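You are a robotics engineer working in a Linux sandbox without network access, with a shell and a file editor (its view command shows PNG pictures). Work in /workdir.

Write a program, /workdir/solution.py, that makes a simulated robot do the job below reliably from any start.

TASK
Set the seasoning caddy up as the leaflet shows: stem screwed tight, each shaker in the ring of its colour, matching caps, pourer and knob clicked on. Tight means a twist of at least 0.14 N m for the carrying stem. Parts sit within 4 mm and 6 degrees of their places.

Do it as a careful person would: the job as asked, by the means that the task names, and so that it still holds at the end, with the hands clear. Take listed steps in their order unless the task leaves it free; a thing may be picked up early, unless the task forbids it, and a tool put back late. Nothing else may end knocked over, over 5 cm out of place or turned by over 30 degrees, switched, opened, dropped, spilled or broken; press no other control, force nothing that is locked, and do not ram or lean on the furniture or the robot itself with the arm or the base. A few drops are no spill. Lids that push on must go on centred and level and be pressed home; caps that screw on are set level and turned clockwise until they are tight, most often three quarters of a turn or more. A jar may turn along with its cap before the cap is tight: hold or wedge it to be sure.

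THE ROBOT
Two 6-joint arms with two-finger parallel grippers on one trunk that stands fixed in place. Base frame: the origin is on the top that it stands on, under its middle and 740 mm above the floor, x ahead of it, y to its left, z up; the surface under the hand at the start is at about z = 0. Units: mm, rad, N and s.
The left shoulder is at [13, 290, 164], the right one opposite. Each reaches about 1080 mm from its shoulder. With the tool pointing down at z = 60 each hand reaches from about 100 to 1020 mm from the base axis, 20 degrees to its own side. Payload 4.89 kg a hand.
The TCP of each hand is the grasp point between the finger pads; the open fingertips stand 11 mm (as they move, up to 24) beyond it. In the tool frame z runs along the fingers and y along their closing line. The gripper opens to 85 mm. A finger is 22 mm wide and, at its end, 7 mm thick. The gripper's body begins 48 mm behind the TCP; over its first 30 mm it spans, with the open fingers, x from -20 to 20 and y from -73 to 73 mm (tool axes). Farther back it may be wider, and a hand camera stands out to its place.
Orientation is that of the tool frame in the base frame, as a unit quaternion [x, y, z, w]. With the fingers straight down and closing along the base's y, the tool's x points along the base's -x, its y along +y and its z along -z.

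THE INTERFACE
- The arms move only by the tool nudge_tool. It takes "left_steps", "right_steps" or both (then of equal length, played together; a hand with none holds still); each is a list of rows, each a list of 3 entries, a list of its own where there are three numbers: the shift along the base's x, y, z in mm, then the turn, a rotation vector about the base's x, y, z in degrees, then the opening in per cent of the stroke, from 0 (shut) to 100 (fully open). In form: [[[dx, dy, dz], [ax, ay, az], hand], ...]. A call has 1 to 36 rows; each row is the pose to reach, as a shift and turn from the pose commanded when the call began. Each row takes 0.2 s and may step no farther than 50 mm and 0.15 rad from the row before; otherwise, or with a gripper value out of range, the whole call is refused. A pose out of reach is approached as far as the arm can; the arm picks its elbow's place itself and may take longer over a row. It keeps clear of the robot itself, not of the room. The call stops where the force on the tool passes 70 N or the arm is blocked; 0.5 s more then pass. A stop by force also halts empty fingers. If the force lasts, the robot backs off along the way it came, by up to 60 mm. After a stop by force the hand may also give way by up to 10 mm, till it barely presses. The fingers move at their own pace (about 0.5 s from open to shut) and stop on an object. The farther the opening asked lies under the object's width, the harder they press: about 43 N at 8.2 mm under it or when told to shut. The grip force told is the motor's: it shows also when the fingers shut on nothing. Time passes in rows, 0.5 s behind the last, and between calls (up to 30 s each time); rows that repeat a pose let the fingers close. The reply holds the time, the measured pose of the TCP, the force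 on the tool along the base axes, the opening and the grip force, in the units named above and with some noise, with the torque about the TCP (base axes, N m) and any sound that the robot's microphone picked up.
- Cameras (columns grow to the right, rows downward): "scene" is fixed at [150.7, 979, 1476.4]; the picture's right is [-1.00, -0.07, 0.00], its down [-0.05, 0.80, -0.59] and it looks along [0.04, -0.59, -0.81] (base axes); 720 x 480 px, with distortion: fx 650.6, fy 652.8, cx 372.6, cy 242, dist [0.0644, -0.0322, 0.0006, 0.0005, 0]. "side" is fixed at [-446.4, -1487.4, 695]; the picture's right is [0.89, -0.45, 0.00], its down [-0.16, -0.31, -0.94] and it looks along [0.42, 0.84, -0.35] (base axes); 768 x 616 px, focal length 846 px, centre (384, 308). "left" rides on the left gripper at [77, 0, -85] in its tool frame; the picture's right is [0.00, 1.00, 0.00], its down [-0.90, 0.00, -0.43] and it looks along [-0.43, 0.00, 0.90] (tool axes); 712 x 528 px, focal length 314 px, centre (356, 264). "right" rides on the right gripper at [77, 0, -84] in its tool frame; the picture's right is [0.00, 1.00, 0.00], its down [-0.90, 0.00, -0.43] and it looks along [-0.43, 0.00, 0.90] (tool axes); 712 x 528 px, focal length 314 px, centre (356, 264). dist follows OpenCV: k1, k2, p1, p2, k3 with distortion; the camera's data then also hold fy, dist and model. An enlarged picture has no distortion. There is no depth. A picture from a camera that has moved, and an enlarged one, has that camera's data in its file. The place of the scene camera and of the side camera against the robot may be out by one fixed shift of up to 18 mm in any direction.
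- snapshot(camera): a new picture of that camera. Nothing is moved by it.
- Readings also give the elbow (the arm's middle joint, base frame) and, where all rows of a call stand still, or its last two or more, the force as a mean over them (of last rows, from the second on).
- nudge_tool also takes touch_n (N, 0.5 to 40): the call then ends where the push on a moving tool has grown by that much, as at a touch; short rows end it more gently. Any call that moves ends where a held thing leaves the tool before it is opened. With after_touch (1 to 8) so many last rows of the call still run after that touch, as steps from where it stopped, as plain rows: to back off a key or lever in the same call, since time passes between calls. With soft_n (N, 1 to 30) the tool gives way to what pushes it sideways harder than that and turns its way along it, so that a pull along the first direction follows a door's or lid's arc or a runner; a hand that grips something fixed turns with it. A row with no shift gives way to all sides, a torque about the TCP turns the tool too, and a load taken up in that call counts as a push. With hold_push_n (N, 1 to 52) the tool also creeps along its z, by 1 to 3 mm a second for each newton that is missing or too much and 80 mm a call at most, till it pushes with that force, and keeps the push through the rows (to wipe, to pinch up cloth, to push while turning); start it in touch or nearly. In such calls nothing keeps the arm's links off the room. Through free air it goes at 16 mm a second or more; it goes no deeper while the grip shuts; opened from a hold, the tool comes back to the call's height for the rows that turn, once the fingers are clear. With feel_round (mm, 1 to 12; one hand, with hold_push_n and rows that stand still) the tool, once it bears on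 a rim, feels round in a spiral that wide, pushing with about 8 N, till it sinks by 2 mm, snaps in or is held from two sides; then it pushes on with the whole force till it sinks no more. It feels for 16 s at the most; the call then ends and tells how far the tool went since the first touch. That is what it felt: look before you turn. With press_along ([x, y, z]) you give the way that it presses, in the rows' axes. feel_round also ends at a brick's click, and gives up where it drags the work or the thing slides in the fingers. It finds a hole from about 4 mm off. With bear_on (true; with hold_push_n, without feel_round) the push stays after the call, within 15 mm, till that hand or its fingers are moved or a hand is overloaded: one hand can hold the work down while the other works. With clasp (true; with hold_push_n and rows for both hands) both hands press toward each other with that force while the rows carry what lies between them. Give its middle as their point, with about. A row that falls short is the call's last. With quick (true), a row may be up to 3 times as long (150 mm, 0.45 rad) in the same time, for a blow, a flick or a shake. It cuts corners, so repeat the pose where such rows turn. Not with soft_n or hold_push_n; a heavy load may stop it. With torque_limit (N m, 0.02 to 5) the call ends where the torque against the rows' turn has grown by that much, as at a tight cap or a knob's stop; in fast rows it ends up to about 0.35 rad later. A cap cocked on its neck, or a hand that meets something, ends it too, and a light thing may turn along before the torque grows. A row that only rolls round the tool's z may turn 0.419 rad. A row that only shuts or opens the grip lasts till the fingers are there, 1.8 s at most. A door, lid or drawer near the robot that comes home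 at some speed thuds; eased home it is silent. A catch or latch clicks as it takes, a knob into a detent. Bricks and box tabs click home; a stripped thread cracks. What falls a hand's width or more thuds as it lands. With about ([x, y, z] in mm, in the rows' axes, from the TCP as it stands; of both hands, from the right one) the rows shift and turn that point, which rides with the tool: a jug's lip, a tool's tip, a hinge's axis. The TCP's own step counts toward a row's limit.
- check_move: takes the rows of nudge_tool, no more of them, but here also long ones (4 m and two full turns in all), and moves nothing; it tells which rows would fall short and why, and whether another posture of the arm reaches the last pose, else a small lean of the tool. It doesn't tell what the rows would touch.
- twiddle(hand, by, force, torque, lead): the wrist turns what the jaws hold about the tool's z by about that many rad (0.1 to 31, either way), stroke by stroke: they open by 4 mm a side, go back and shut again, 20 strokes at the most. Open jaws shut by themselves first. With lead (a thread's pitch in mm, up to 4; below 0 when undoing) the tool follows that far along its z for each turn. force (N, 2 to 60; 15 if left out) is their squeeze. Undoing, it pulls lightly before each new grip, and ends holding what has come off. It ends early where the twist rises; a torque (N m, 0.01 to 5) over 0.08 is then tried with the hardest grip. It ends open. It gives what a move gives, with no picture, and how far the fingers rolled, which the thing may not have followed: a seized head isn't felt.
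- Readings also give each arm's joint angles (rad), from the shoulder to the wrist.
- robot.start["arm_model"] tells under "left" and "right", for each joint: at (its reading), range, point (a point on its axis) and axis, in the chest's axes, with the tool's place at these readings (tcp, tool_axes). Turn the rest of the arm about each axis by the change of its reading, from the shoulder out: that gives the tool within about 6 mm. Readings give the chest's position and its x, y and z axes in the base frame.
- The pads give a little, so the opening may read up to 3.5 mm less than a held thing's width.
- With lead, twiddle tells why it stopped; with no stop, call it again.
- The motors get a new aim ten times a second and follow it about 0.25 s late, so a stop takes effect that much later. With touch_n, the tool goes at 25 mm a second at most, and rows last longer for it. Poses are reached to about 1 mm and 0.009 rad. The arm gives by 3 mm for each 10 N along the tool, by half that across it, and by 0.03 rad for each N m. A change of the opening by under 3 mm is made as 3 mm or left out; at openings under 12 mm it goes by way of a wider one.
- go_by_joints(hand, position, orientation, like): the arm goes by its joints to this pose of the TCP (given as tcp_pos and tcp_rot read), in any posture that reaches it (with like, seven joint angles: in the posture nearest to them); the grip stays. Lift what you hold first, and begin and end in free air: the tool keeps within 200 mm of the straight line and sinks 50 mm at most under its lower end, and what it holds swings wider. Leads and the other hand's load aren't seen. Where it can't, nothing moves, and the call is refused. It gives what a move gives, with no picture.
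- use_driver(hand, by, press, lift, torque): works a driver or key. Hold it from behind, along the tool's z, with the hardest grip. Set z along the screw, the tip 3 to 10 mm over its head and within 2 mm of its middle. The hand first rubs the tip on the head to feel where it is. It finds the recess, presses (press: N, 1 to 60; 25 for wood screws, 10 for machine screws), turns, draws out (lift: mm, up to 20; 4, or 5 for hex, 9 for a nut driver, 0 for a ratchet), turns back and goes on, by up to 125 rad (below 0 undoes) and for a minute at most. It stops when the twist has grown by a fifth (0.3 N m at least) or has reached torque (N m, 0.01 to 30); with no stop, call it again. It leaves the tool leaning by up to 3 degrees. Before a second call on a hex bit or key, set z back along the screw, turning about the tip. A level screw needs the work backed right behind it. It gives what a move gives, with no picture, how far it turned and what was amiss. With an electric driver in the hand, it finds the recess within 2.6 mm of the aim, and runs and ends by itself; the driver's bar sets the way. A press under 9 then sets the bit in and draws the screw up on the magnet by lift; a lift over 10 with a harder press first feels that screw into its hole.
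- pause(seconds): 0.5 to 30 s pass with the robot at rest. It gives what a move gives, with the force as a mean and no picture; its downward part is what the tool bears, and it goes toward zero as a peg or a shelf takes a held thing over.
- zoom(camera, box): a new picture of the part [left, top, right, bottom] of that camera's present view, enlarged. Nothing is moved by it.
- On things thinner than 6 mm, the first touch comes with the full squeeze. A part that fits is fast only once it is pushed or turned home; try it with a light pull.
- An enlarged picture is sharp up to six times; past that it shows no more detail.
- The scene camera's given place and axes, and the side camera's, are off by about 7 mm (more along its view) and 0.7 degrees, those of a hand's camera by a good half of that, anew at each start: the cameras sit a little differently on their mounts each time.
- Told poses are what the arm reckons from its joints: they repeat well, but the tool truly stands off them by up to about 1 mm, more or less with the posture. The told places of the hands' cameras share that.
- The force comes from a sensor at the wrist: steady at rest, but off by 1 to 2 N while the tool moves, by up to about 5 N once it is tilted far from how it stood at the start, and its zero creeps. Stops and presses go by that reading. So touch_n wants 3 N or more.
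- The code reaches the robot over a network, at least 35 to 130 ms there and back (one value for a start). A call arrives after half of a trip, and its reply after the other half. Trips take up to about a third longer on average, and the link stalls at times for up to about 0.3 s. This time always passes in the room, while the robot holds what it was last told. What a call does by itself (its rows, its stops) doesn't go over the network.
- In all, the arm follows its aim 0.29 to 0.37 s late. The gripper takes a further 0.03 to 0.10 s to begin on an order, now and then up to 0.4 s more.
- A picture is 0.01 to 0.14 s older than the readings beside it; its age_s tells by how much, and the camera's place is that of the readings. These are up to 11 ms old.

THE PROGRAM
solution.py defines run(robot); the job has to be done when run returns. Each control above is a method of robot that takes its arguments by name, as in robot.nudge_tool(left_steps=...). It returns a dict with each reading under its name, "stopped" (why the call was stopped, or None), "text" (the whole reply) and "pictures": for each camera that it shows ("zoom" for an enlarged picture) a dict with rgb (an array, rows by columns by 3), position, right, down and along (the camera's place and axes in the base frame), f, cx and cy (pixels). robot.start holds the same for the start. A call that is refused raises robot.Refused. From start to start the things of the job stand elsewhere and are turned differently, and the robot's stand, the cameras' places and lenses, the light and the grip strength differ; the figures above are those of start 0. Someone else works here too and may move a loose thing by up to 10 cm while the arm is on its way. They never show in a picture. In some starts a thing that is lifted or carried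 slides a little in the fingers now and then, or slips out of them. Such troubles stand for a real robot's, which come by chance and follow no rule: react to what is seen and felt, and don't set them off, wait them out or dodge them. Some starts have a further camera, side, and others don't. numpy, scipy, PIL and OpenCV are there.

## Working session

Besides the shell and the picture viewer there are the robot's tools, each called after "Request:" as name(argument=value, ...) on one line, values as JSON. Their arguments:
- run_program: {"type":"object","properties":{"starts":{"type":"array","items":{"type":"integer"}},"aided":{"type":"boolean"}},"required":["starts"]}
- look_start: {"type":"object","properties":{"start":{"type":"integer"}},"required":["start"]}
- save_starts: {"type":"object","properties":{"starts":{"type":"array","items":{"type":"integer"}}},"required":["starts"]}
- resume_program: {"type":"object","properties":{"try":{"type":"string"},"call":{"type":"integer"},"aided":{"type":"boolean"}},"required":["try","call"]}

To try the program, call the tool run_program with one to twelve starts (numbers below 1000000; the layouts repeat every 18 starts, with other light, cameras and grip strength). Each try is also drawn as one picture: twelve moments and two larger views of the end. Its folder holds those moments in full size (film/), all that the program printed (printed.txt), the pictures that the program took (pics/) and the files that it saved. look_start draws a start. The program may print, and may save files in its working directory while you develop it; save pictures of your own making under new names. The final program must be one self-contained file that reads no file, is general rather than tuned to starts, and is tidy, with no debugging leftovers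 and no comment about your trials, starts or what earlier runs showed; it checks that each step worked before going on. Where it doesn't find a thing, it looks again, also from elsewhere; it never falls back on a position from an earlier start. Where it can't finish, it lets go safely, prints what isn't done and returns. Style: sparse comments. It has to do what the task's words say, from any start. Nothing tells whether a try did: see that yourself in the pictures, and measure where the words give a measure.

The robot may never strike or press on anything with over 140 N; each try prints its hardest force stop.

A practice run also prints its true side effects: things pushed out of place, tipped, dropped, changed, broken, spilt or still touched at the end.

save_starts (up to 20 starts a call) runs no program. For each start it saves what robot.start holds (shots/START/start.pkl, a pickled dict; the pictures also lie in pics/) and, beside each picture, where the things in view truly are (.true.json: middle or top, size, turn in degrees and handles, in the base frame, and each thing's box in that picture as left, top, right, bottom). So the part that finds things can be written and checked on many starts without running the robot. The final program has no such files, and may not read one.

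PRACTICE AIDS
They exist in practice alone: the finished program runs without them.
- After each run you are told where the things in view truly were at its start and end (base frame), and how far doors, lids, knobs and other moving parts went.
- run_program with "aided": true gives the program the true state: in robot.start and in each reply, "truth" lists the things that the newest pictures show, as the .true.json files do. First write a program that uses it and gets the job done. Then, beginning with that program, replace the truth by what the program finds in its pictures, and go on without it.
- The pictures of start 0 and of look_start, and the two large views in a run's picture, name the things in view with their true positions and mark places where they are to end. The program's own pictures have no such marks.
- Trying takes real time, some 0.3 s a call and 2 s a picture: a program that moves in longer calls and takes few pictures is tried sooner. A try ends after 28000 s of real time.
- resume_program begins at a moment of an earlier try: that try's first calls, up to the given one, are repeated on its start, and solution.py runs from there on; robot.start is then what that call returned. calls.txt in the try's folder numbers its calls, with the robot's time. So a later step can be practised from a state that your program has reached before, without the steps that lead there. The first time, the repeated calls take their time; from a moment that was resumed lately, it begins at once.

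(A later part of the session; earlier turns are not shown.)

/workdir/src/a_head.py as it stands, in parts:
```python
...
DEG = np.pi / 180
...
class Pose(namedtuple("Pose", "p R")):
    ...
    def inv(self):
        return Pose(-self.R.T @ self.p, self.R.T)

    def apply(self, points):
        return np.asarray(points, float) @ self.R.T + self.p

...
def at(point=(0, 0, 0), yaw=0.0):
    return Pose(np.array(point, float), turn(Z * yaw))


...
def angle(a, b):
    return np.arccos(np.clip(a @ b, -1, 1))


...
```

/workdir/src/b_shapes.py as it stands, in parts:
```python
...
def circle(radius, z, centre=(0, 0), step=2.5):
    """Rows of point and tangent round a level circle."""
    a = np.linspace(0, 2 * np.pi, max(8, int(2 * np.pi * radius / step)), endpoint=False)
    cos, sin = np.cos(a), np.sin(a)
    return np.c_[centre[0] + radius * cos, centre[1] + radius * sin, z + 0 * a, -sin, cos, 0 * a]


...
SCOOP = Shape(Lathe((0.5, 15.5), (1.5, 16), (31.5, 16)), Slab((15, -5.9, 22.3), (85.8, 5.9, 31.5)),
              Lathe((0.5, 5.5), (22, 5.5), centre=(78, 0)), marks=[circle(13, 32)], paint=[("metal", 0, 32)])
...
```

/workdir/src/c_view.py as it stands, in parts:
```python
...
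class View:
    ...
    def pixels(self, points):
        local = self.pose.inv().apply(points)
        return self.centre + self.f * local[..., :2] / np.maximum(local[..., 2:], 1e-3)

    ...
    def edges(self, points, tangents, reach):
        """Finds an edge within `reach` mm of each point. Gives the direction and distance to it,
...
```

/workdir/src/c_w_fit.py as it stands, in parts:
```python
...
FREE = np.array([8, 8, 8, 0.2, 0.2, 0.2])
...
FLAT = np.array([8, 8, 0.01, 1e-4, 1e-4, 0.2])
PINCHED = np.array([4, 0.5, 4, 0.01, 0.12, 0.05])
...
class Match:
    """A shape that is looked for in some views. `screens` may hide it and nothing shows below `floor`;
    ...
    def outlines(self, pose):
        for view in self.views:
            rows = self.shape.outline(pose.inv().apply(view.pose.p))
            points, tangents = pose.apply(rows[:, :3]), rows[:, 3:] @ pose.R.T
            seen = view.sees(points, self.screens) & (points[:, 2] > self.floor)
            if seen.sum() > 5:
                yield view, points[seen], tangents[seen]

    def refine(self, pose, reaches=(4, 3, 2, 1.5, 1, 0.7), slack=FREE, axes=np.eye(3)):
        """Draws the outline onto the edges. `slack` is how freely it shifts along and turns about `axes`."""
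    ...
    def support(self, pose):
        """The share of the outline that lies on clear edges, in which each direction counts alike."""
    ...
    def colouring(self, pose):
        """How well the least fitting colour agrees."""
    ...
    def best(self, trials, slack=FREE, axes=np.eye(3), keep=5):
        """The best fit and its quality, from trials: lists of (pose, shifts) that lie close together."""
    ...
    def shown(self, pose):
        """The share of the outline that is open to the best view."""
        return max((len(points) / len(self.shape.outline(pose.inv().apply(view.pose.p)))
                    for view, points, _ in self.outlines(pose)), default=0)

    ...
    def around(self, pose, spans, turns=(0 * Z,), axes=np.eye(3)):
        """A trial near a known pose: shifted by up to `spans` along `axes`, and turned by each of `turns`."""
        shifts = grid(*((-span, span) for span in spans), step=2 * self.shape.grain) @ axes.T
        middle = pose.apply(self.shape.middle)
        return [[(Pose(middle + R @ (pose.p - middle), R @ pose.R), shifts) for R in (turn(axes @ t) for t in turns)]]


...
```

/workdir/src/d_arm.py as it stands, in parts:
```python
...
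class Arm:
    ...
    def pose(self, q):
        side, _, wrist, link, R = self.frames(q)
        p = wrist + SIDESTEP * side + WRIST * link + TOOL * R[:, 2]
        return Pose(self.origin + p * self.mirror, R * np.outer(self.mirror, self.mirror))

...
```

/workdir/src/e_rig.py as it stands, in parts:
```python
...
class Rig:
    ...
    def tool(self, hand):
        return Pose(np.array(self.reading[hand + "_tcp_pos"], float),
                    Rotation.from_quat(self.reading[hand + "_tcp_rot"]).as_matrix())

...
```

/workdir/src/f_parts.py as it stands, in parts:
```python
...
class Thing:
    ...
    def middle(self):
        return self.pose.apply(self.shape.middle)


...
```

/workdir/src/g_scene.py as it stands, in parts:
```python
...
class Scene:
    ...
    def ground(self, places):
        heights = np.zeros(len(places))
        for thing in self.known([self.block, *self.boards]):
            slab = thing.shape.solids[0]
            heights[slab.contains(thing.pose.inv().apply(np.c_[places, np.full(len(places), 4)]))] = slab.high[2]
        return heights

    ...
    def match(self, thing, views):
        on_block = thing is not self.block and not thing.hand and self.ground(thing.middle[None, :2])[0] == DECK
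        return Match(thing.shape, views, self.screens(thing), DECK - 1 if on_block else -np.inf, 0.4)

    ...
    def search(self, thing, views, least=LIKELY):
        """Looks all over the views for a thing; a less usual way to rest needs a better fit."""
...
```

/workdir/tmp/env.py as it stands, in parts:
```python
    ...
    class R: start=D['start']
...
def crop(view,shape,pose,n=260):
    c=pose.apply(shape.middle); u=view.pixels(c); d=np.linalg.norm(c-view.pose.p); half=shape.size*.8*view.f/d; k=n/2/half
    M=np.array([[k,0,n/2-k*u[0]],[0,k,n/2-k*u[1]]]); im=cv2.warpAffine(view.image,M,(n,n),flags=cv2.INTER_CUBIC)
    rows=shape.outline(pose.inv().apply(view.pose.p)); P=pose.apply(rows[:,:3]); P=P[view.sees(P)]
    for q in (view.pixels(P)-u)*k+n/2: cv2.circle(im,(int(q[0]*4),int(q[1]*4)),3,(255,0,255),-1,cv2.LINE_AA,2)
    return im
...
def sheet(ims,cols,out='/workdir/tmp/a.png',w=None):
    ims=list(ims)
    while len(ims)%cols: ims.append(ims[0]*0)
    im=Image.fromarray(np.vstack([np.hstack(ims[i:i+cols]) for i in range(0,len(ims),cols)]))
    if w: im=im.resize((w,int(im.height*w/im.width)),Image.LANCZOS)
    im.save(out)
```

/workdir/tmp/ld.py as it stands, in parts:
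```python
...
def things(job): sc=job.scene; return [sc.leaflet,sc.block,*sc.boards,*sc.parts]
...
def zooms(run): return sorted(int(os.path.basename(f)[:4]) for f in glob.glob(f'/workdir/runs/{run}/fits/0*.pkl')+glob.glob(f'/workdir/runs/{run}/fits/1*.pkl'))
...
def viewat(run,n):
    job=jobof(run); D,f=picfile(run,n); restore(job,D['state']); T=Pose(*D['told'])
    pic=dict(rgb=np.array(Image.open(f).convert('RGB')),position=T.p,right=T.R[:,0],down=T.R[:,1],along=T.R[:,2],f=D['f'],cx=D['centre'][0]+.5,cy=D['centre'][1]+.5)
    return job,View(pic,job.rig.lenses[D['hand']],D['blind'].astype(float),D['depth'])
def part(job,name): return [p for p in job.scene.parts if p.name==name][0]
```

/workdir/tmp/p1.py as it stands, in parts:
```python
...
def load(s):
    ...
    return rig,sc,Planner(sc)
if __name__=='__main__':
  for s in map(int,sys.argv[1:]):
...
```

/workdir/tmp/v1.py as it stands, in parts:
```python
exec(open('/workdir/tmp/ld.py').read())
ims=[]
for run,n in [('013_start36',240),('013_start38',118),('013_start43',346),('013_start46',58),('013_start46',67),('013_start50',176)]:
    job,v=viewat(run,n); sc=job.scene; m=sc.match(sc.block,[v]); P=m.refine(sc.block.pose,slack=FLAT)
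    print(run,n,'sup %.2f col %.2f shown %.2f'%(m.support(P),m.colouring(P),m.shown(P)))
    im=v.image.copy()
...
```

View /workdir/tmp/a.png

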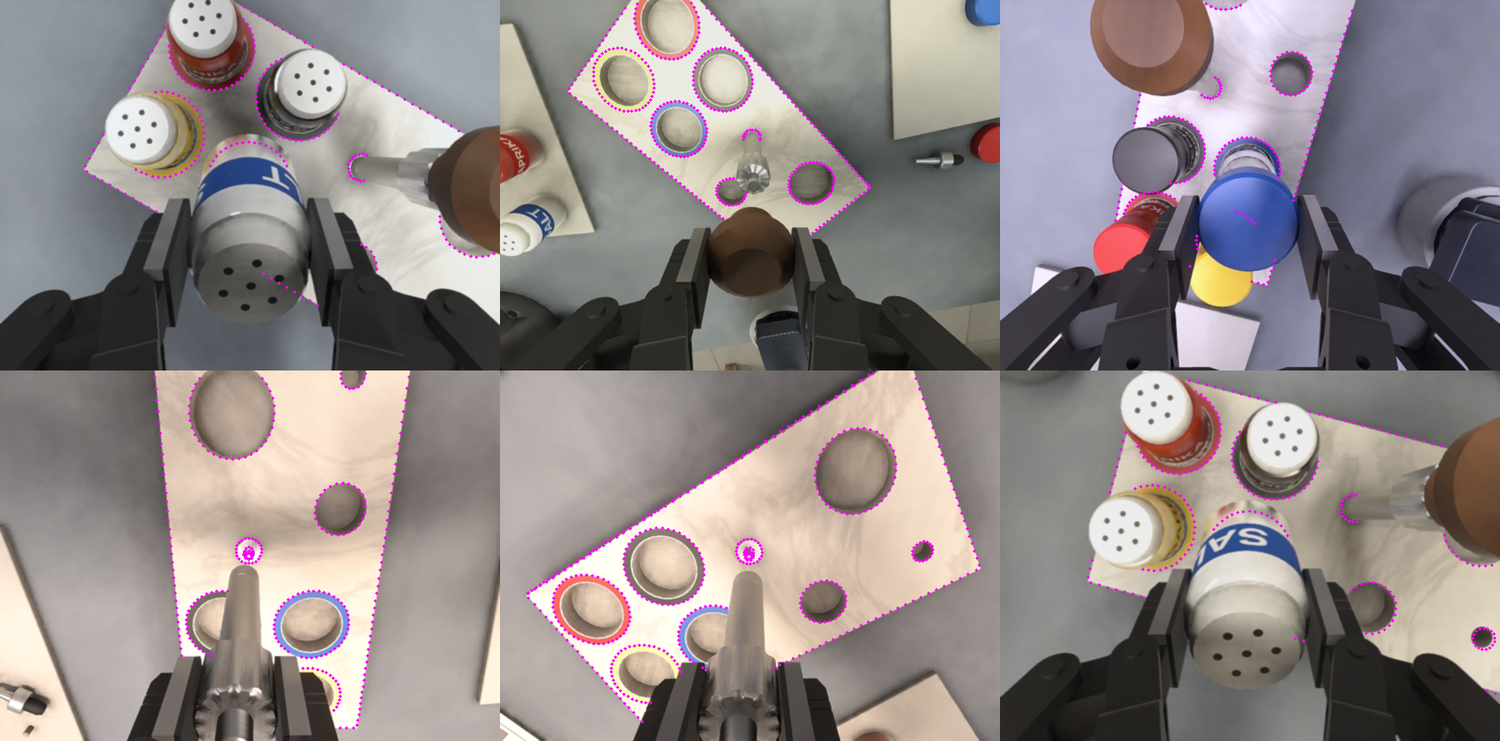

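```bash
cd /workdir; grep -h -n "~ blue shaker" runs/013_start{36,43,46,47,50}/log.txt | awk '$0 ~ / (1[0-9]|2[0-9])\.[0-9]deg/' | cut -c1-120; for r in 36 43 46 47 50; do grep -m1 -A3 "place blue shaker" runs/013_start$r/log.txt | cut -c1-170; done
```

```text
163:[ 483.1 #216 cpu50]    ~ blue shaker q0.40 d[-1.5 -1.1 -7.9] 25.4deg
165:[ 486.3 #218 cpu50]    ~ blue shaker q0.64 d[-1.7  0.2  8. ] 25.2deg
168:[ 489.5 #220 cpu51]    ~ blue shaker q0.41 d[-1.5 -1.2 -8. ] 25.3deg
172:[ 489.5 #221 cpu52]    ~ blue shaker q0.41 d[1.7 1.8 9.1] 25.6deg
182:[ 524.2 #238 cpu56]    ~ blue shaker q0.33 d[-1.7 -3.8 -9.3] 26.0deg
183:[ 524.2 #238 cpu56]    ~ blue shaker q0.34 d[ -3.1  -5.7 -14.1] 26.0deg
129:[ 433.7 #188 cpu50]    ~ blue shaker q0.44 d[-0.1  0.8 -3. ] 23.2deg
143:[ 450.3 #198 cpu52]    ~ blue shaker q0.65 d[-1.5 -1.2  2.4] 23.3deg
146:[ 454.1 #200 cpu52]    ~ blue shaker q0.44 d[ 0.2  1.3 -2.4] 22.9deg
152:[ 461.2 #204 cpu53]    ~ blue shaker q0.65 d[-1.4 -1.4  1. ] 24.3deg
170:[ 530.6 #244 cpu81]    ~ blue shaker q0.42 d[ 0.2  1.9 -1.1] 22.7deg
173:[ 535.8 #246 cpu82]    ~ blue shaker q0.62 d[ 1.4  0.6 -1.8] 24.3deg
176:[ 538.5 #248 cpu82]    ~ blue shaker q0.38 d[ 1.7 -1.3 -7.9] 25.7deg
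192:[ 574.2 #268 cpu88]    ~ blue shaker q0.37 d[ 1.6 -1.4 -7.8] 25.6deg
195:[ 576.9 #270 cpu89]    ~ blue shaker q0.60 d[1.8 0.8 8.1] 25.8deg
201:[ 580.3 #272 cpu90]    ~ blue shaker q0.25 d[-3.2 -8.5 15.6] 24.6deg
224:[ 649.0 #306 cpu108]    ~ blue shaker q0.44 d[ 0.   0.9 -3.7] 24.7deg
227:[ 654.4 #308 cpu108]    ~ blue shaker q0.62 d[1.4 0.5 0.5] 24.2deg
232:[ 658.2 #310 cpu109]    ~ blue shaker q0.33 d[-0.1 -1.9 -0.1] 24.1deg
128:[ 453.1 #193 cpu51]    ~ blue shaker q0.34 d[ 0.2  0.8 -4. ] 23.9deg
132:[ 457.3 #195 cpu52]    ~ blue shaker q0.59 d[-1.6 -0.8  0.7] 23.7deg
135:[ 461.4 #197 cpu53]    ~ blue shaker q0.36 d[ 0.1  0.8 -2.3] 23.1deg
121:[ 431.1 #173 cpu49]    ~ blue shaker q0.41 d[ 0.4  2.5 -0.3] 23.2deg
132:[ 454.9 #186 cpu52]    ~ blue shaker q0.58 d[ 0.9 -1.1 -2.4] 24.0deg
[ 478.8 #214 cpu49] place blue shaker
[ 483.1 #216 cpu50]    ~ blue shaker q0.36 d[-0.  -0.3 -0. ] 0.2deg
[ 483.1 #216 cpu50]    ~ blue shaker q0.40 d[-1.5 -1.1 -7.9] 25.4deg
[ 483.1 #216 cpu50]  aim blue shaker goal [273.8 -94.4  80.2] seat [-0.1 -0.  -0.5] in_hand [-17.9  -0.3  67.5] ax[ 43   1 -90]
[ 429.9 #186 cpu49] place blue shaker
[ 433.7 #188 cpu49]    ~ blue shaker q0.37 d[-0.6 -0.1 -0.3] 0.3deg
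[ 433.7 #188 cpu50]    ~ blue shaker q0.44 d[-0.1  0.8 -3. ] 23.2deg
[ 433.7 #188 cpu50]  aim blue shaker goal [210.2 -14.5  75.7] seat [ 0.  -0.  -0.1] in_hand [-14.2  -0.6  63.4] ax[ 40  -1 -92]
[ 527.0 #242 cpu81] place blue shaker
[ 530.6 #244 cpu81]    ~ blue shaker q0.42 d[ 0.2  1.9 -1.1] 22.7deg
[ 530.6 #244 cpu81]    ~ blue shaker q0.47 d[0.2 0.6 1.6] 1.6deg
[ 530.6 #244 cpu81]  aim blue shaker goal [326.5 -61.4  71.4] seat [ 0. -0. -0.] in_hand [-12.7  -0.5  59.4] ax[ 41   0 -91]
[ 445.1 #190 cpu50] place blue shaker
[ 453.1 #193 cpu51]    ~ blue shaker q0.34 d[ 0.2  0.8 -4. ] 23.9deg
[ 453.1 #193 cpu51]    ~ blue shaker q0.33 d[0.1 0.3 0.9] 0.3deg
[ 453.1 #193 cpu52]    ~ blue shaker q0.33 d[0.1 0.3 0.9] 0.3deg
[ 424.3 #171 cpu48] place blue shaker
[ 431.1 #173 cpu49]    ~ blue shaker q0.41 d[ 0.4  2.5 -0.3] 23.2deg
[ 431.1 #173 cpu49]    ~ blue shaker q0.40 d[0.1 0.4 1.3] 1.6deg
[ 431.1 #173 cpu49]  aim blue shaker goal [241.8 -69.7  69.4] seat [-0.2 -0.1 -1.1] in_hand [-12.5   1.1  58.7] ax[ 42  -1 -91]
```

```bash
cd /workdir; cat > tmp/v2.py <<'E'
exec(open('/workdir/tmp/ld.py').read())
ims=[]
def ov(v,m,P,box=None):
    im=cv2.resize(v.image,None,fx=2,fy=2,interpolation=cv2.INTER_CUBIC)
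    for _,Q,T in m.outlines(P):
        _,mis,sp,cl,_=v.edges(Q,T,1.0); hit=cl*np.exp(-(mis/np.hypot(.7,sp))**2)
        for u,h in zip(v.pixels(Q),hit): cv2.circle(im,(int(u[0]*2+1),int(u[1]*2+1)),2,(0,255,0) if h>.4 else (255,0,255),-1)
    c=(v.pixels(P.apply(m.shape.middle))*2).astype(int); r=240
    return cv2.getRectSubPix(im,(2*r,2*r),(float(c[0]),float(c[1]+50)))
if __name__=='__main__':
  for run,n in [('013_start36',216),('013_start43',188),('013_start50',173)]:
    job,v=viewat(run,n); sc=job.scene; p=part(job,'blue shaker'); m=sc.match(p,[v]); tool=job.rig.tool(p.hand)
    P=m.refine(p.pose,slack=PINCHED,axes=tool.R); q,F=m.best(m.around(P,(9,0,9),np.outer(range(-24,25,6),Y*DEG),tool.R),PINCHED,tool.R,keep=3)
    for A in (P,F): print(run,n,'sup %.2f col %.2f'%(m.support(A),m.colouring(A)),(tool.inv()@A).p,(tool.inv()@A).axis); ims.append(ov(v,m,A))
  sheet(ims[::2]+ims[1::2],3)
E
python3 tmp/v2.py
```

```text
013_start36 216 sup 0.61 col 0.22 [-0.22  0.1  63.13] [-0.  0. -1.]
013_start36 216 sup 0.40 col 0.40 [-18.01   0.06  67.76] [ 0.43  0.   -0.9 ]
013_start43 188 sup 0.61 col 0.23 [-0.41 -0.47 63.44] [ 0. -0. -1.]
013_start43 188 sup 0.43 col 0.40 [-13.93  -0.23  65.04] [ 0.38 -0.01 -0.93]
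013_start50 173 sup 0.62 col 0.20 [ 0.43  0.31 63.19] [ 0.  0. -1.]
013_start50 173 sup 0.46 col 0.35 [-12.18   0.64  60.12] [ 0.4  -0.   -0.92]
```

View /workdir/tmp/a.png

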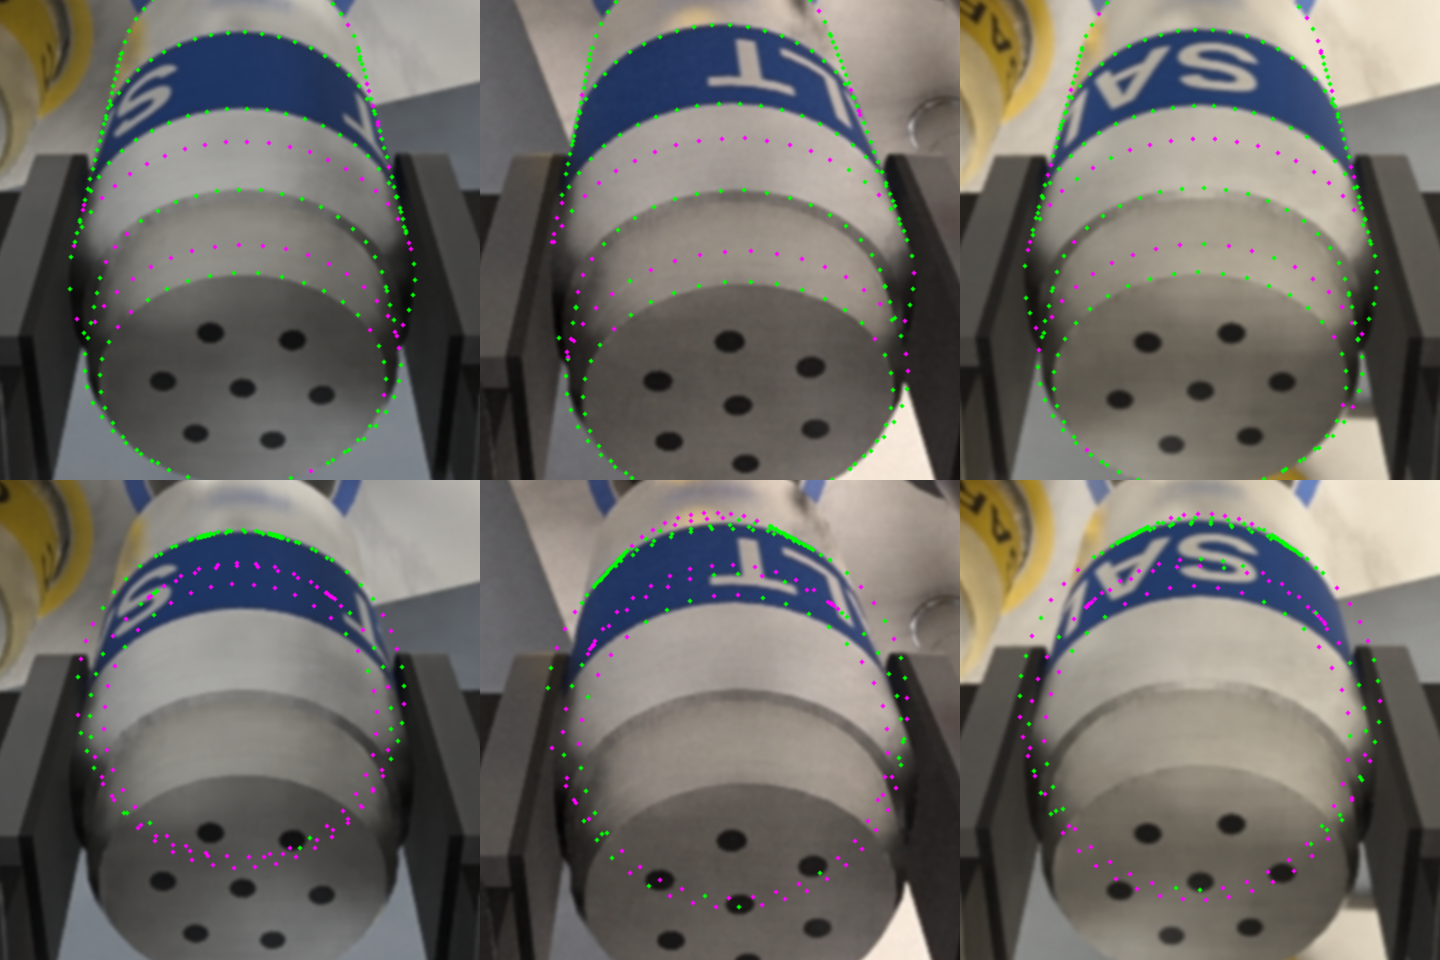

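```bash
cd /workdir; cat > tmp/v3.py <<'E'
exec(open('/workdir/tmp/ld.py').read())
out=[]
for run in sys.argv[1:]:
    first_in={}
    for n in zooms(run):
        D=pickle.load(open(f'/workdir/runs/{run}/fits/{n:04d}.pkl','rb'))
        held=[(i,t) for i,t in enumerate(D['state']['things']) if t.get('hand')]
        if not held: first_in={}; continue
        i,t=held[0]
        if t['hand']!=D['hand']: continue
        job,v=viewat(run,n); p=things(job)[i]; sc=job.scene; tool=job.rig.tool(p.hand)
        nominal=first_in.setdefault((i,p.hand),p.in_hand)
        m=sc.match(p,[v]); P0=tool@nominal
        if m.shown(P0)<.2: continue
        P=m.refine(P0,slack=PINCHED,axes=tool.R)
        m.quality=m.support
        res=[]
        Match.quality_=Match.quality; Match.quality=Match.support
        q,F=m.best(m.around(P0,(9,0,9),np.outer(range(-24,25,6),Y*DEG),tool.R),PINCHED,tool.R,keep=3)
        Match.quality=Match.quality_
        def d(A): 
            return (tool.R.T@(A.apply(p.shape.middle)-P0.apply(p.shape.middle))), angle(A.axis,P0.axis)/DEG
        out.append((run,n,p.name,m.support(P),m.colouring(P),*d(P),m.support(F),m.colouring(F),*d(F),angle(nominal.axis,-Z)/DEG))
pickle.dump(out,open(f'/workdir/tmp/inhand_{sys.argv[1]}.pkl','wb'))
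E
time (python3 tmp/v3.py 013_start{36,37,38,39,40,41} & python3 tmp/v3.py 013_start{43,46,47,48,50,51}; wait); python3 - <<'E'
import pickle,glob,numpy as np,collections
np.set_printoptions(precision=1,suppress=True)
O=sum([pickle.load(open(f,'rb')) for f in glob.glob('/workdir/tmp/inhand_013*.pkl')],[])
S=collections.defaultdict(list)
for o in O: S[o[2],'up' if o[-1]<45 else 'side'].append(o)
for k,v in sorted(S.items()):
    print(k,len(v),'sup',np.percentile([100*o[3] for o in v],[0,10,50]),'col',np.percentile([100*o[4] for o in v],[0,10,50]),'|d|',np.percentile([np.linalg.norm(o[5]) for o in v],[50,90,100]),'deg',np.percentile([o[6] for o in v],[50,90,100]))
print()
for o in O:
    if o[7]>1.05*o[3] and (np.linalg.norm(o[9]-o[5])>1.5 or abs(o[10]-o[6])>3): print(o[0][-2:],o[1],o[2],'near %.2f %.2f'%o[3:5],o[5],'%.0f'%o[6],'far %.2f %.2f'%o[7:9],o[9],'%.0f'%o[10],'lean%.0f'%o[-1])
E
```

```text
('black cap', 'up') 8 sup [56.6 57.3 59.7] col [87.8 87.8 92.5] |d| [1.  1.8 1.9] deg [0.5 1.8 1.8]
('black shaker', 'side') 4 sup [41.4 42.3 44.8] col [40.  41.5 50.4] |d| [2.  2.3 2.4] deg [3.5 3.6 3.7]
('black shaker', 'up') 14 sup [55.6 56.  57.5] col [10.5 11.2 22.3] |d| [0.8 2.4 3.1] deg [0.5 3.6 4.9]
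('blue cap', 'up') 8 sup [24.5 28.3 57.7] col [80.5 81.5 88.1] |d| [1.4 2.5 2.5] deg [0.7 7.9 8.1]
('blue shaker', 'side') 6 sup [49.7 49.8 56.1] col [40.  56.5 75.1] |d| [0.8 1.4 1.8] deg [0.5 0.7 0.8]
('blue shaker', 'up') 18 sup [57.4 58.1 60.8] col [16.3 21.8 32.9] |d| [0.9 7.6 7.8] deg [0.6 2.7 3.5]
('cruet', 'side') 2 sup [54.2 54.2 54.4] col [47.3 48.4 52.8] |d| [1.  1.1 1.2] deg [0.6 0.6 0.6]
('cruet', 'up') 8 sup [49.9 50.5 54. ] col [55.8 58.4 65.2] |d| [0.9 1.2 1.6] deg [0.4 0.7 0.8]
('knob', 'up') 13 sup [46.8 48.  51.3] col [68.4 72.2 74.5] |d| [1.  1.3 1.4] deg [0.2 0.6 0.6]
('pourer', 'side') 6 sup [41.9 45.1 50.7] col [66.3 70.6 76.5] |d| [0.8 1.1 1.2] deg [0.7 2.4 2.4]
('pourer', 'up') 6 sup [40.  44.5 50.5] col [26.1 33.8 50.1] |d| [2.4 2.8 2.9] deg [1.  2.4 3.4]
('red cap', 'up') 19 sup [54.7 56.8 59.4] col [87.6 89.3 91.7] |d| [1.1 2.9 3.9] deg [0.7 2.  2.2]
('red shaker', 'side') 2 sup [55.2 55.3 55.7] col [67.3 68.9 75.1] |d| [0.8 0.8 0.8] deg [1.4 2.1 2.3]
('red shaker', 'up') 12 sup [58.6 59.  61. ] col [16.6 18.4 28.5] |d| [0.6 1.4 1.5] deg [0.3 0.5 0.5]
('scoop', 'up') 8 sup [53.  55.1 60.2] col [87.5 89.4 91.1] |d| [1.9 3.4 5.8] deg [1.6 4.2 6.9]
('stem', 'up') 12 sup [47.1 47.3 48.9] col [91.6 92.2 92.6] |d| [2.1 2.8 2.9] deg [0.5 0.8 0.8]
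('yellow cap', 'up') 8 sup [58.1 58.3 60.8] col [82.7 82.8 87.6] |d| [1.9 2.3 2.3] deg [0.2 0.2 0.3]
('yellow shaker', 'up') 10 sup [55.8 57.8 61.3] col [22.  22.5 28.7] |d| [0.7 1.3 1.4] deg [0.4 0.5 0.5]

36 482 blue cap near 0.24 0.82 [-0.1  0.2 -1.2] 8 far 0.55 0.93 [-1.2  0.  -8.8] 1 lean0
36 484 blue cap near 0.30 0.81 [ 0.7  0.2 -2.4] 8 far 0.49 0.89 [  5.1  -0.  -12.4] 10 lean0
37 406 scoop near 0.53 0.87 [-0.8  0.3  2.3] 2 far 0.58 0.88 [0.5 0.3 4. ] 8 lean15
38 459 scoop near 0.58 0.90 [ 0.3  0.5 -1.9] 2 far 0.69 0.91 [ 0.4  0.1 -6.4] 8 lean15Traceback (most recent call last):
  File "/workdir/tmp/v3.py", line 23, in <module>
    out.append((run,n,p.name,m.support(P),m.colouring(P),*d(P),m.support(F),m.colouring(F),*d(F),angle(nominal.axis,-Z)/DEG))
                                                               ~~~~~~~~~^^^
  File "/workdir/src/c_w_fit.py", line 54, in support
    for view, points, tangents in self.outlines(pose):
                                  ~~~~~~~~~~~~~^^^^^^
  File "/workdir/src/c_w_fit.py", line 24, in outlines
    rows = self.shape.outline(pose.inv().apply(view.pose.p))
                              ^^^^^^^^
AttributeError: 'NoneType' object has no attribute 'inv'

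real	0m35.631s
user	0m31.958s
sys	0m1.240s
```

```bash
cd /workdir; sed -i 's/^        Match.quality=Match.quality_/        Match.quality=Match.quality_; F=F or P/' tmp/v3.py; (python3 tmp/v3.py 013_start{43,46,47} & python3 tmp/v3.py 013_start{48,50,51}; wait); cat > tmp/v3s.py <<'E'
import pickle,glob,numpy as np,collections
np.set_printoptions(precision=1,suppress=True)
O=sum([pickle.load(open(f,'rb')) for f in glob.glob('/workdir/tmp/inhand_013*.pkl')],[])
S=collections.defaultdict(list)
for o in O: S[o[2].split()[-1],'up' if o[-1]<45 else 'side'].append(o)
for k,v in sorted(S.items()):
    print(k,len(v),'sup',np.percentile([100*o[3] for o in v],[0,10,50]),'|d|',np.percentile([np.linalg.norm(o[5]) for o in v],[50,90,100]),'deg',np.percentile([o[6] for o in v],[50,90,100]))
print()
for o in O:
    if o[7]>1.05*o[3] and (np.linalg.norm(o[9]-o[5])>1.5 or abs(o[10]-o[6])>3) or np.linalg.norm(o[5])>3.5: print(o[0][-2:],o[1],o[2],'near %.2f'%o[3],o[5],'%.0f'%o[6],'far %.2f'%o[7],o[9],'%.0f'%o[10],'lean%.0f'%o[-1])
E
python3 tmp/v3s.py
```

```text
('cap', 'up') 86 sup [17.6 56.4 60.2] |d| [1.3 2.3 3.9] deg [0.5 1.9 8.1]
('cruet', 'side') 8 sup [40.2 42.4 50.7] |d| [1.  2.6 4.7] deg [0.5 1.8 2. ]
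('cruet', 'up') 18 sup [44.9 50.2 54.4] |d| [0.7 2.3 3.9] deg [0.3 0.8 3.5]
('knob', 'up') 25 sup [46.8 47.8 51.7] |d| [1.1 1.7 5.8] deg [0.3 0.6 0.7]
('pourer', 'side') 14 sup [40.5 41.8 47.6] |d| [0.9 1.5 1.6] deg [1.3 3.2 3.6]
('pourer', 'up') 14 sup [40.  45.3 50.5] |d| [2.3 2.9 3. ] deg [1.2 2.2 3.4]
('scoop', 'up') 18 sup [43.  50.3 58.8] |d| [1.9 5.5 5.8] deg [2.3 6.3 8.7]
('shaker', 'side') 24 sup [41.2 44.7 55.9] |d| [1.3 2.1 2.4] deg [1.  3.6 3.9]
('shaker', 'up') 125 sup [50.6 56.4 60.9] |d| [0.7 1.7 7.8] deg [0.3 0.8 4.9]
('stem', 'up') 27 sup [44.2 47.9 49.8] |d| [1.9 2.7 3.1] deg [0.5 0.8 1.5]

50 350 cruet near 0.40 [-2.  -0.1  4.3] 2 far 0.42 [ 4.5  0.1 -1.6] 17 lean90
50 425 scoop near 0.70 [-0.5  0.4 -5.7] 9 far 0.70 [-0.5  0.4 -5.8] 9 lean15
50 426 scoop near 0.60 [-0.7  0.5 -2.1] 5 far 0.70 [-0.6  0.4 -5.1] 8 lean15
51 419 cruet near 0.59 [-3.5  1.4  0.3] 4 far 0.59 [-3.8  1.5  1. ] 3 lean0
51 421 cruet near 0.56 [-3.1  1.2  2. ] 1 far 0.60 [-4.   1.4  0.3] 4 lean0
43 445 scoop near 0.60 [ 0.5  0.3 -3.3] 4 far 0.64 [ 0.5  0.1 -5.7] 6 lean15
43 446 scoop near 0.63 [ 0.6  0.1 -5.4] 6 far 0.64 [ 0.6  0.  -5.7] 6 lean15
47 81 knob near 0.57 [-1.3 -0.   5.6] 1 far 0.57 [-1.3 -0.   5.6] 1 lean15
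47 83 knob near 0.61 [-0.9 -0.5  5.7] 1 far 0.62 [-1.  -0.5  5.8] 1 lean15
36 240 blue shaker near 0.58 [-5.9  0.6  5. ] 2 far 0.58 [-5.9  0.6  5.1] 2 lean0
36 250 blue shaker near 0.60 [-5.5  0.4  5.2] 2 far 0.60 [-5.6  0.4  5.2] 2 lean0
36 252 blue shaker near 0.60 [-5.8  0.4  5.2] 2 far 0.60 [-5.8  0.4  5.3] 2 lean0
36 330 blue shaker near 0.61 [ 1.7 -0.4  4.6] 3 far 0.61 [ 1.7 -0.4  4.7] 4 lean0
36 332 blue shaker near 0.62 [ 2.2 -0.2  4.7] 3 far 0.62 [ 2.2 -0.2  4.7] 3 lean0
36 482 blue cap near 0.24 [-0.1  0.2 -1.2] 8 far 0.55 [-1.2  0.  -8.8] 1 lean0
36 484 blue cap near 0.30 [ 0.7  0.2 -2.4] 8 far 0.49 [  5.1  -0.  -12.4] 10 lean0
37 406 scoop near 0.53 [-0.8  0.3  2.3] 2 far 0.58 [0.5 0.3 4. ] 8 lean15
38 459 scoop near 0.58 [ 0.3  0.5 -1.9] 2 far 0.69 [ 0.4  0.1 -6.4] 8 lean15
38 460 scoop near 0.67 [ 0.3  0.1 -5.8] 7 far 0.68 [ 0.3  0.1 -5.8] 7 lean15
39 302 red cap near 0.57 [-1.8 -0.2  3.4] 2 far 0.57 [-2.2 -0.2  3.9] 2 lean0
39 304 red cap near 0.60 [-1.8 -0.4  3.3] 2 far 0.60 [-2.2 -0.4  3.9] 1 lean0
```

```bash
cd /workdir; cat > tmp/v4.py <<'E'
exec(open('/workdir/tmp/v2.py').read().split("if __name__")[0])
for run,n in [('013_start38',459),('013_start43',445),('013_start37',406)]:
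    job,v=viewat(run,n); sc=job.scene; p=part(job,'scoop'); m=sc.match(p,[v]); tool=job.rig.tool(p.hand)
    P=p.pose; q,F=m.best(m.around(P,(9,0,9),np.outer(range(-24,25,6),Y*DEG),tool.R),PINCHED,tool.R,keep=3)
    for A in (P,F): print(run,n,'sup %.2f col %.2f'%(m.support(A),m.colouring(A)),(tool.inv()@A).p,(tool.inv()@A).axis,(tool.inv()@A).R[:,0]); ims.append(ov(v,m,A))
sheet(ims[::2]+ims[1::2],3)
E
python3 tmp/v4.py; grep -A14 -m1 "pick scoop" runs/013_start38/log.txt | cut -c1-170
```

```text
013_start38 459 sup 0.47 col 0.91 [52.64  0.   64.52] [ 0.26 -0.   -0.97] [-0.97  0.   -0.26]
013_start38 459 sup 0.69 col 0.91 [49.46 -0.   61.87] [ 0.39  0.01 -0.92] [-0.92  0.   -0.39]
013_start43 445 sup 0.46 col 0.91 [52.64 -0.   64.52] [ 0.26  0.   -0.97] [-0.97  0.   -0.26]
013_start43 445 sup 0.64 col 0.91 [50.38  0.3  61.84] [ 0.36  0.01 -0.93] [-0.93 -0.01 -0.36]
013_start37 406 sup 0.55 col 0.87 [53.89 -0.03 64.87] [ 0.19 -0.   -0.98] [-0.98  0.01 -0.19]
013_start37 406 sup 0.58 col 0.87 [54.98  0.13 64.24] [ 0.16  0.   -0.99] [-0.99  0.01 -0.16]
[ 885.3 #446 cpu125] pick scoop
[ 885.3 #446 cpu126]  access scoop left w12 op36 tilt15 lean15
[ 892.3 #449 cpu127]    ~ scoop q0.66 d[-0.8  1.4 -2.2] 5.7deg
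[ 894.4 #451 cpu127]    ~ scoop q0.65 d[-0.6  0.4 -2.1] 1.1deg
[ 894.4 #451 cpu127]    ~ scoop q0.65 d[-0.7  0.1 -1.3] 2.1deg
[ 901.2 #455 cpu127]    . l {'touch_n': 6} pos[394.5, 418.4, 45.2] F[0.9, -0.3, -0.8] w36.4 
[ 904.6 #457 cpu127] place scoop
[ 911.5 #459 cpu128]    ~ scoop q0.69 d[-1.  -0.8  6.3] 7.7deg
[ 911.5 #459 cpu128]    ~ scoop q0.69 d[-0.   0.   0.1] 0.1deg
[ 911.5 #459 cpu128]  aim scoop goal [162.7 -17.8  49.8] seat [ 0.   0.  -0.1] in_hand [49.4 -0.1 61.8] ax[ 39   1 -92]
[ 911.5 #459 cpu128] hand_over scoop
[ 911.5 #460 cpu128]    ~ scoop q0.67 d[ 0.1  0.1 -0.5] 0.6deg
[ 911.5 #460 cpu129] set_down scoop
[ 925.7 #463 cpu129]    . l {'touch_n': 4} pos[326.9, -250.1, 46.3] F[0.8, -0.5, -0.4] w13.9 row 15 (left hand): the force on the tool changed by as much as was asked; th
[ 929.2 #465 cpu129] pick scoop
```

View /workdir/tmp/a.png

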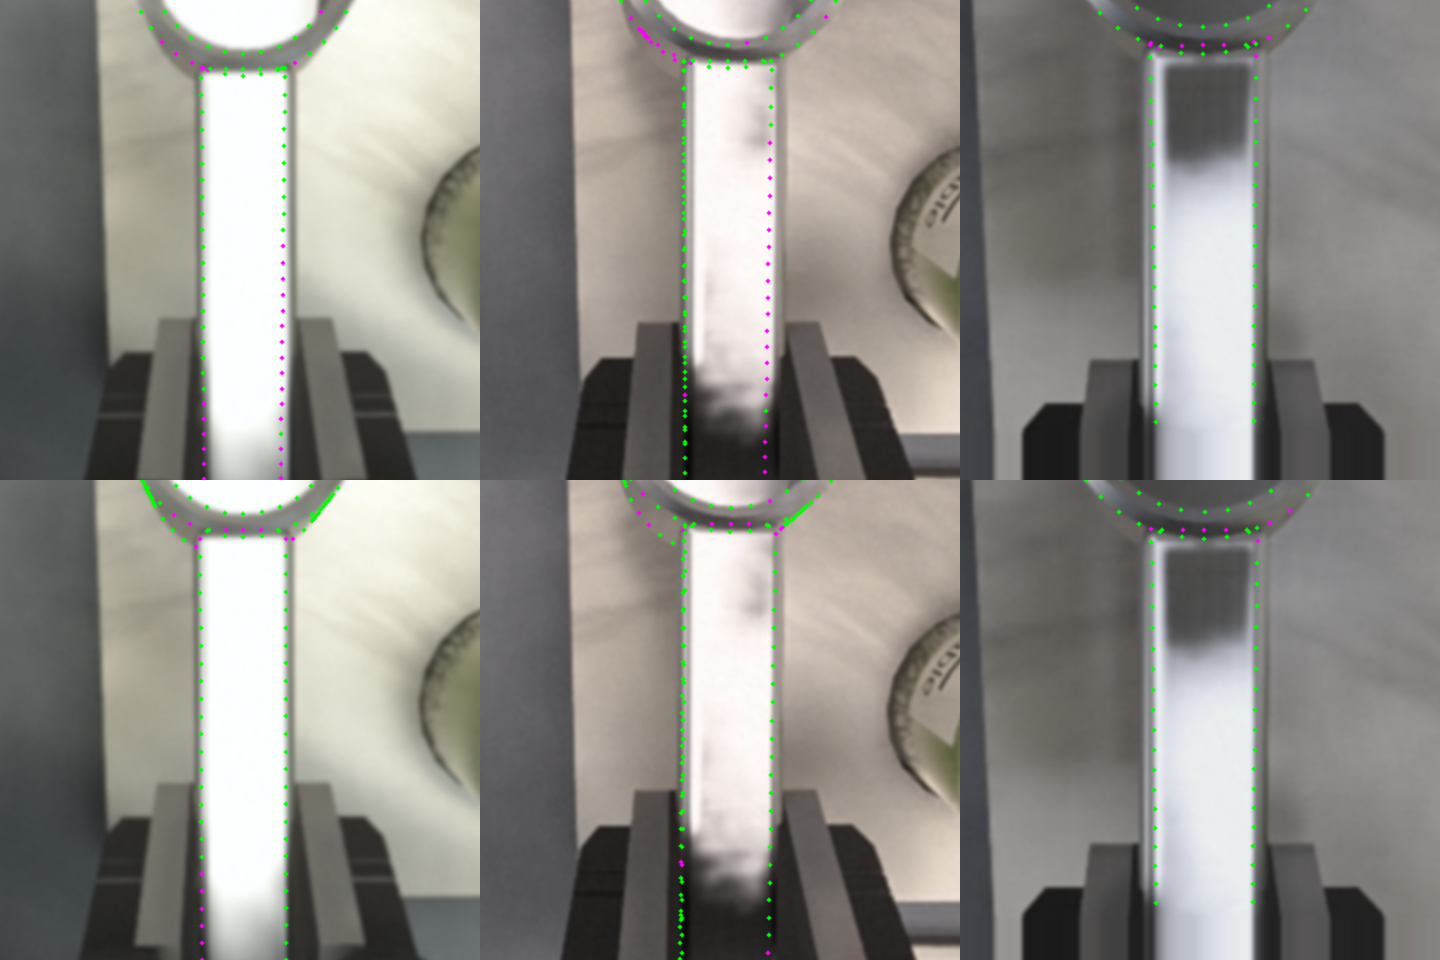

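```bash
cd /workdir; cat > tmp/v5.py <<'E'
exec(open('/workdir/tmp/ld.py').read())
ims=[]
for run in ['013_start38','013_start43','013_start37','013_start40','013_start50','013_start48']:
    L=open(f'/workdir/runs/{run}/log.txt').read().split('\n')
    i=[k for k,l in enumerate(L) if 'pick scoop' in l][0]
    ns=[int(re.search(r'#(\d+)',l)[1]) for l in L[i:i+8] if '~ scoop' in l]
    job,v=viewat(run,ns[1]); sc=job.scene; p=part(job,'scoop'); m=sc.match(p,[v])
    yaw=np.arctan2(p.pose.R[1,0],p.pose.R[0,0]); P=at([*p.pose.p[:2],sc.ground(p.middle[None,:2])[0]],yaw)
    P=m.refine(P,slack=FLAT); F=m.refine(P,slack=FREE); print(run,'%.2f %.2f'%(m.support(P),m.support(F)),(P.inv()@F).p,(P.inv()@F).axis)
    ims.append(crop(v,SCOOP,P,700)[100:600,:])
sheet(ims,2)
E
python3 tmp/v5.py
```

```text
013_start38 0.58 0.64 [-4.06  1.58 -1.52] [ 0.12 -0.05  0.99]
013_start43 0.63 0.67 [-3.22  1.47 -1.43] [ 0.1  -0.05  0.99]
013_start37 0.62 0.65 [-2.01  0.58 -1.2 ] [ 0.06 -0.02  1.  ]
013_start40 0.61 0.60 [ 1.67 -0.74  0.28] [-0.04  0.02  1.  ]
013_start50 0.52 0.63 [ -0.74  -1.35 -10.32] [0.02 0.04 1.  ]
013_start48 0.54 0.57 [ 3.18 -0.34  1.36] [-0.03  0.01  1.  ]
```

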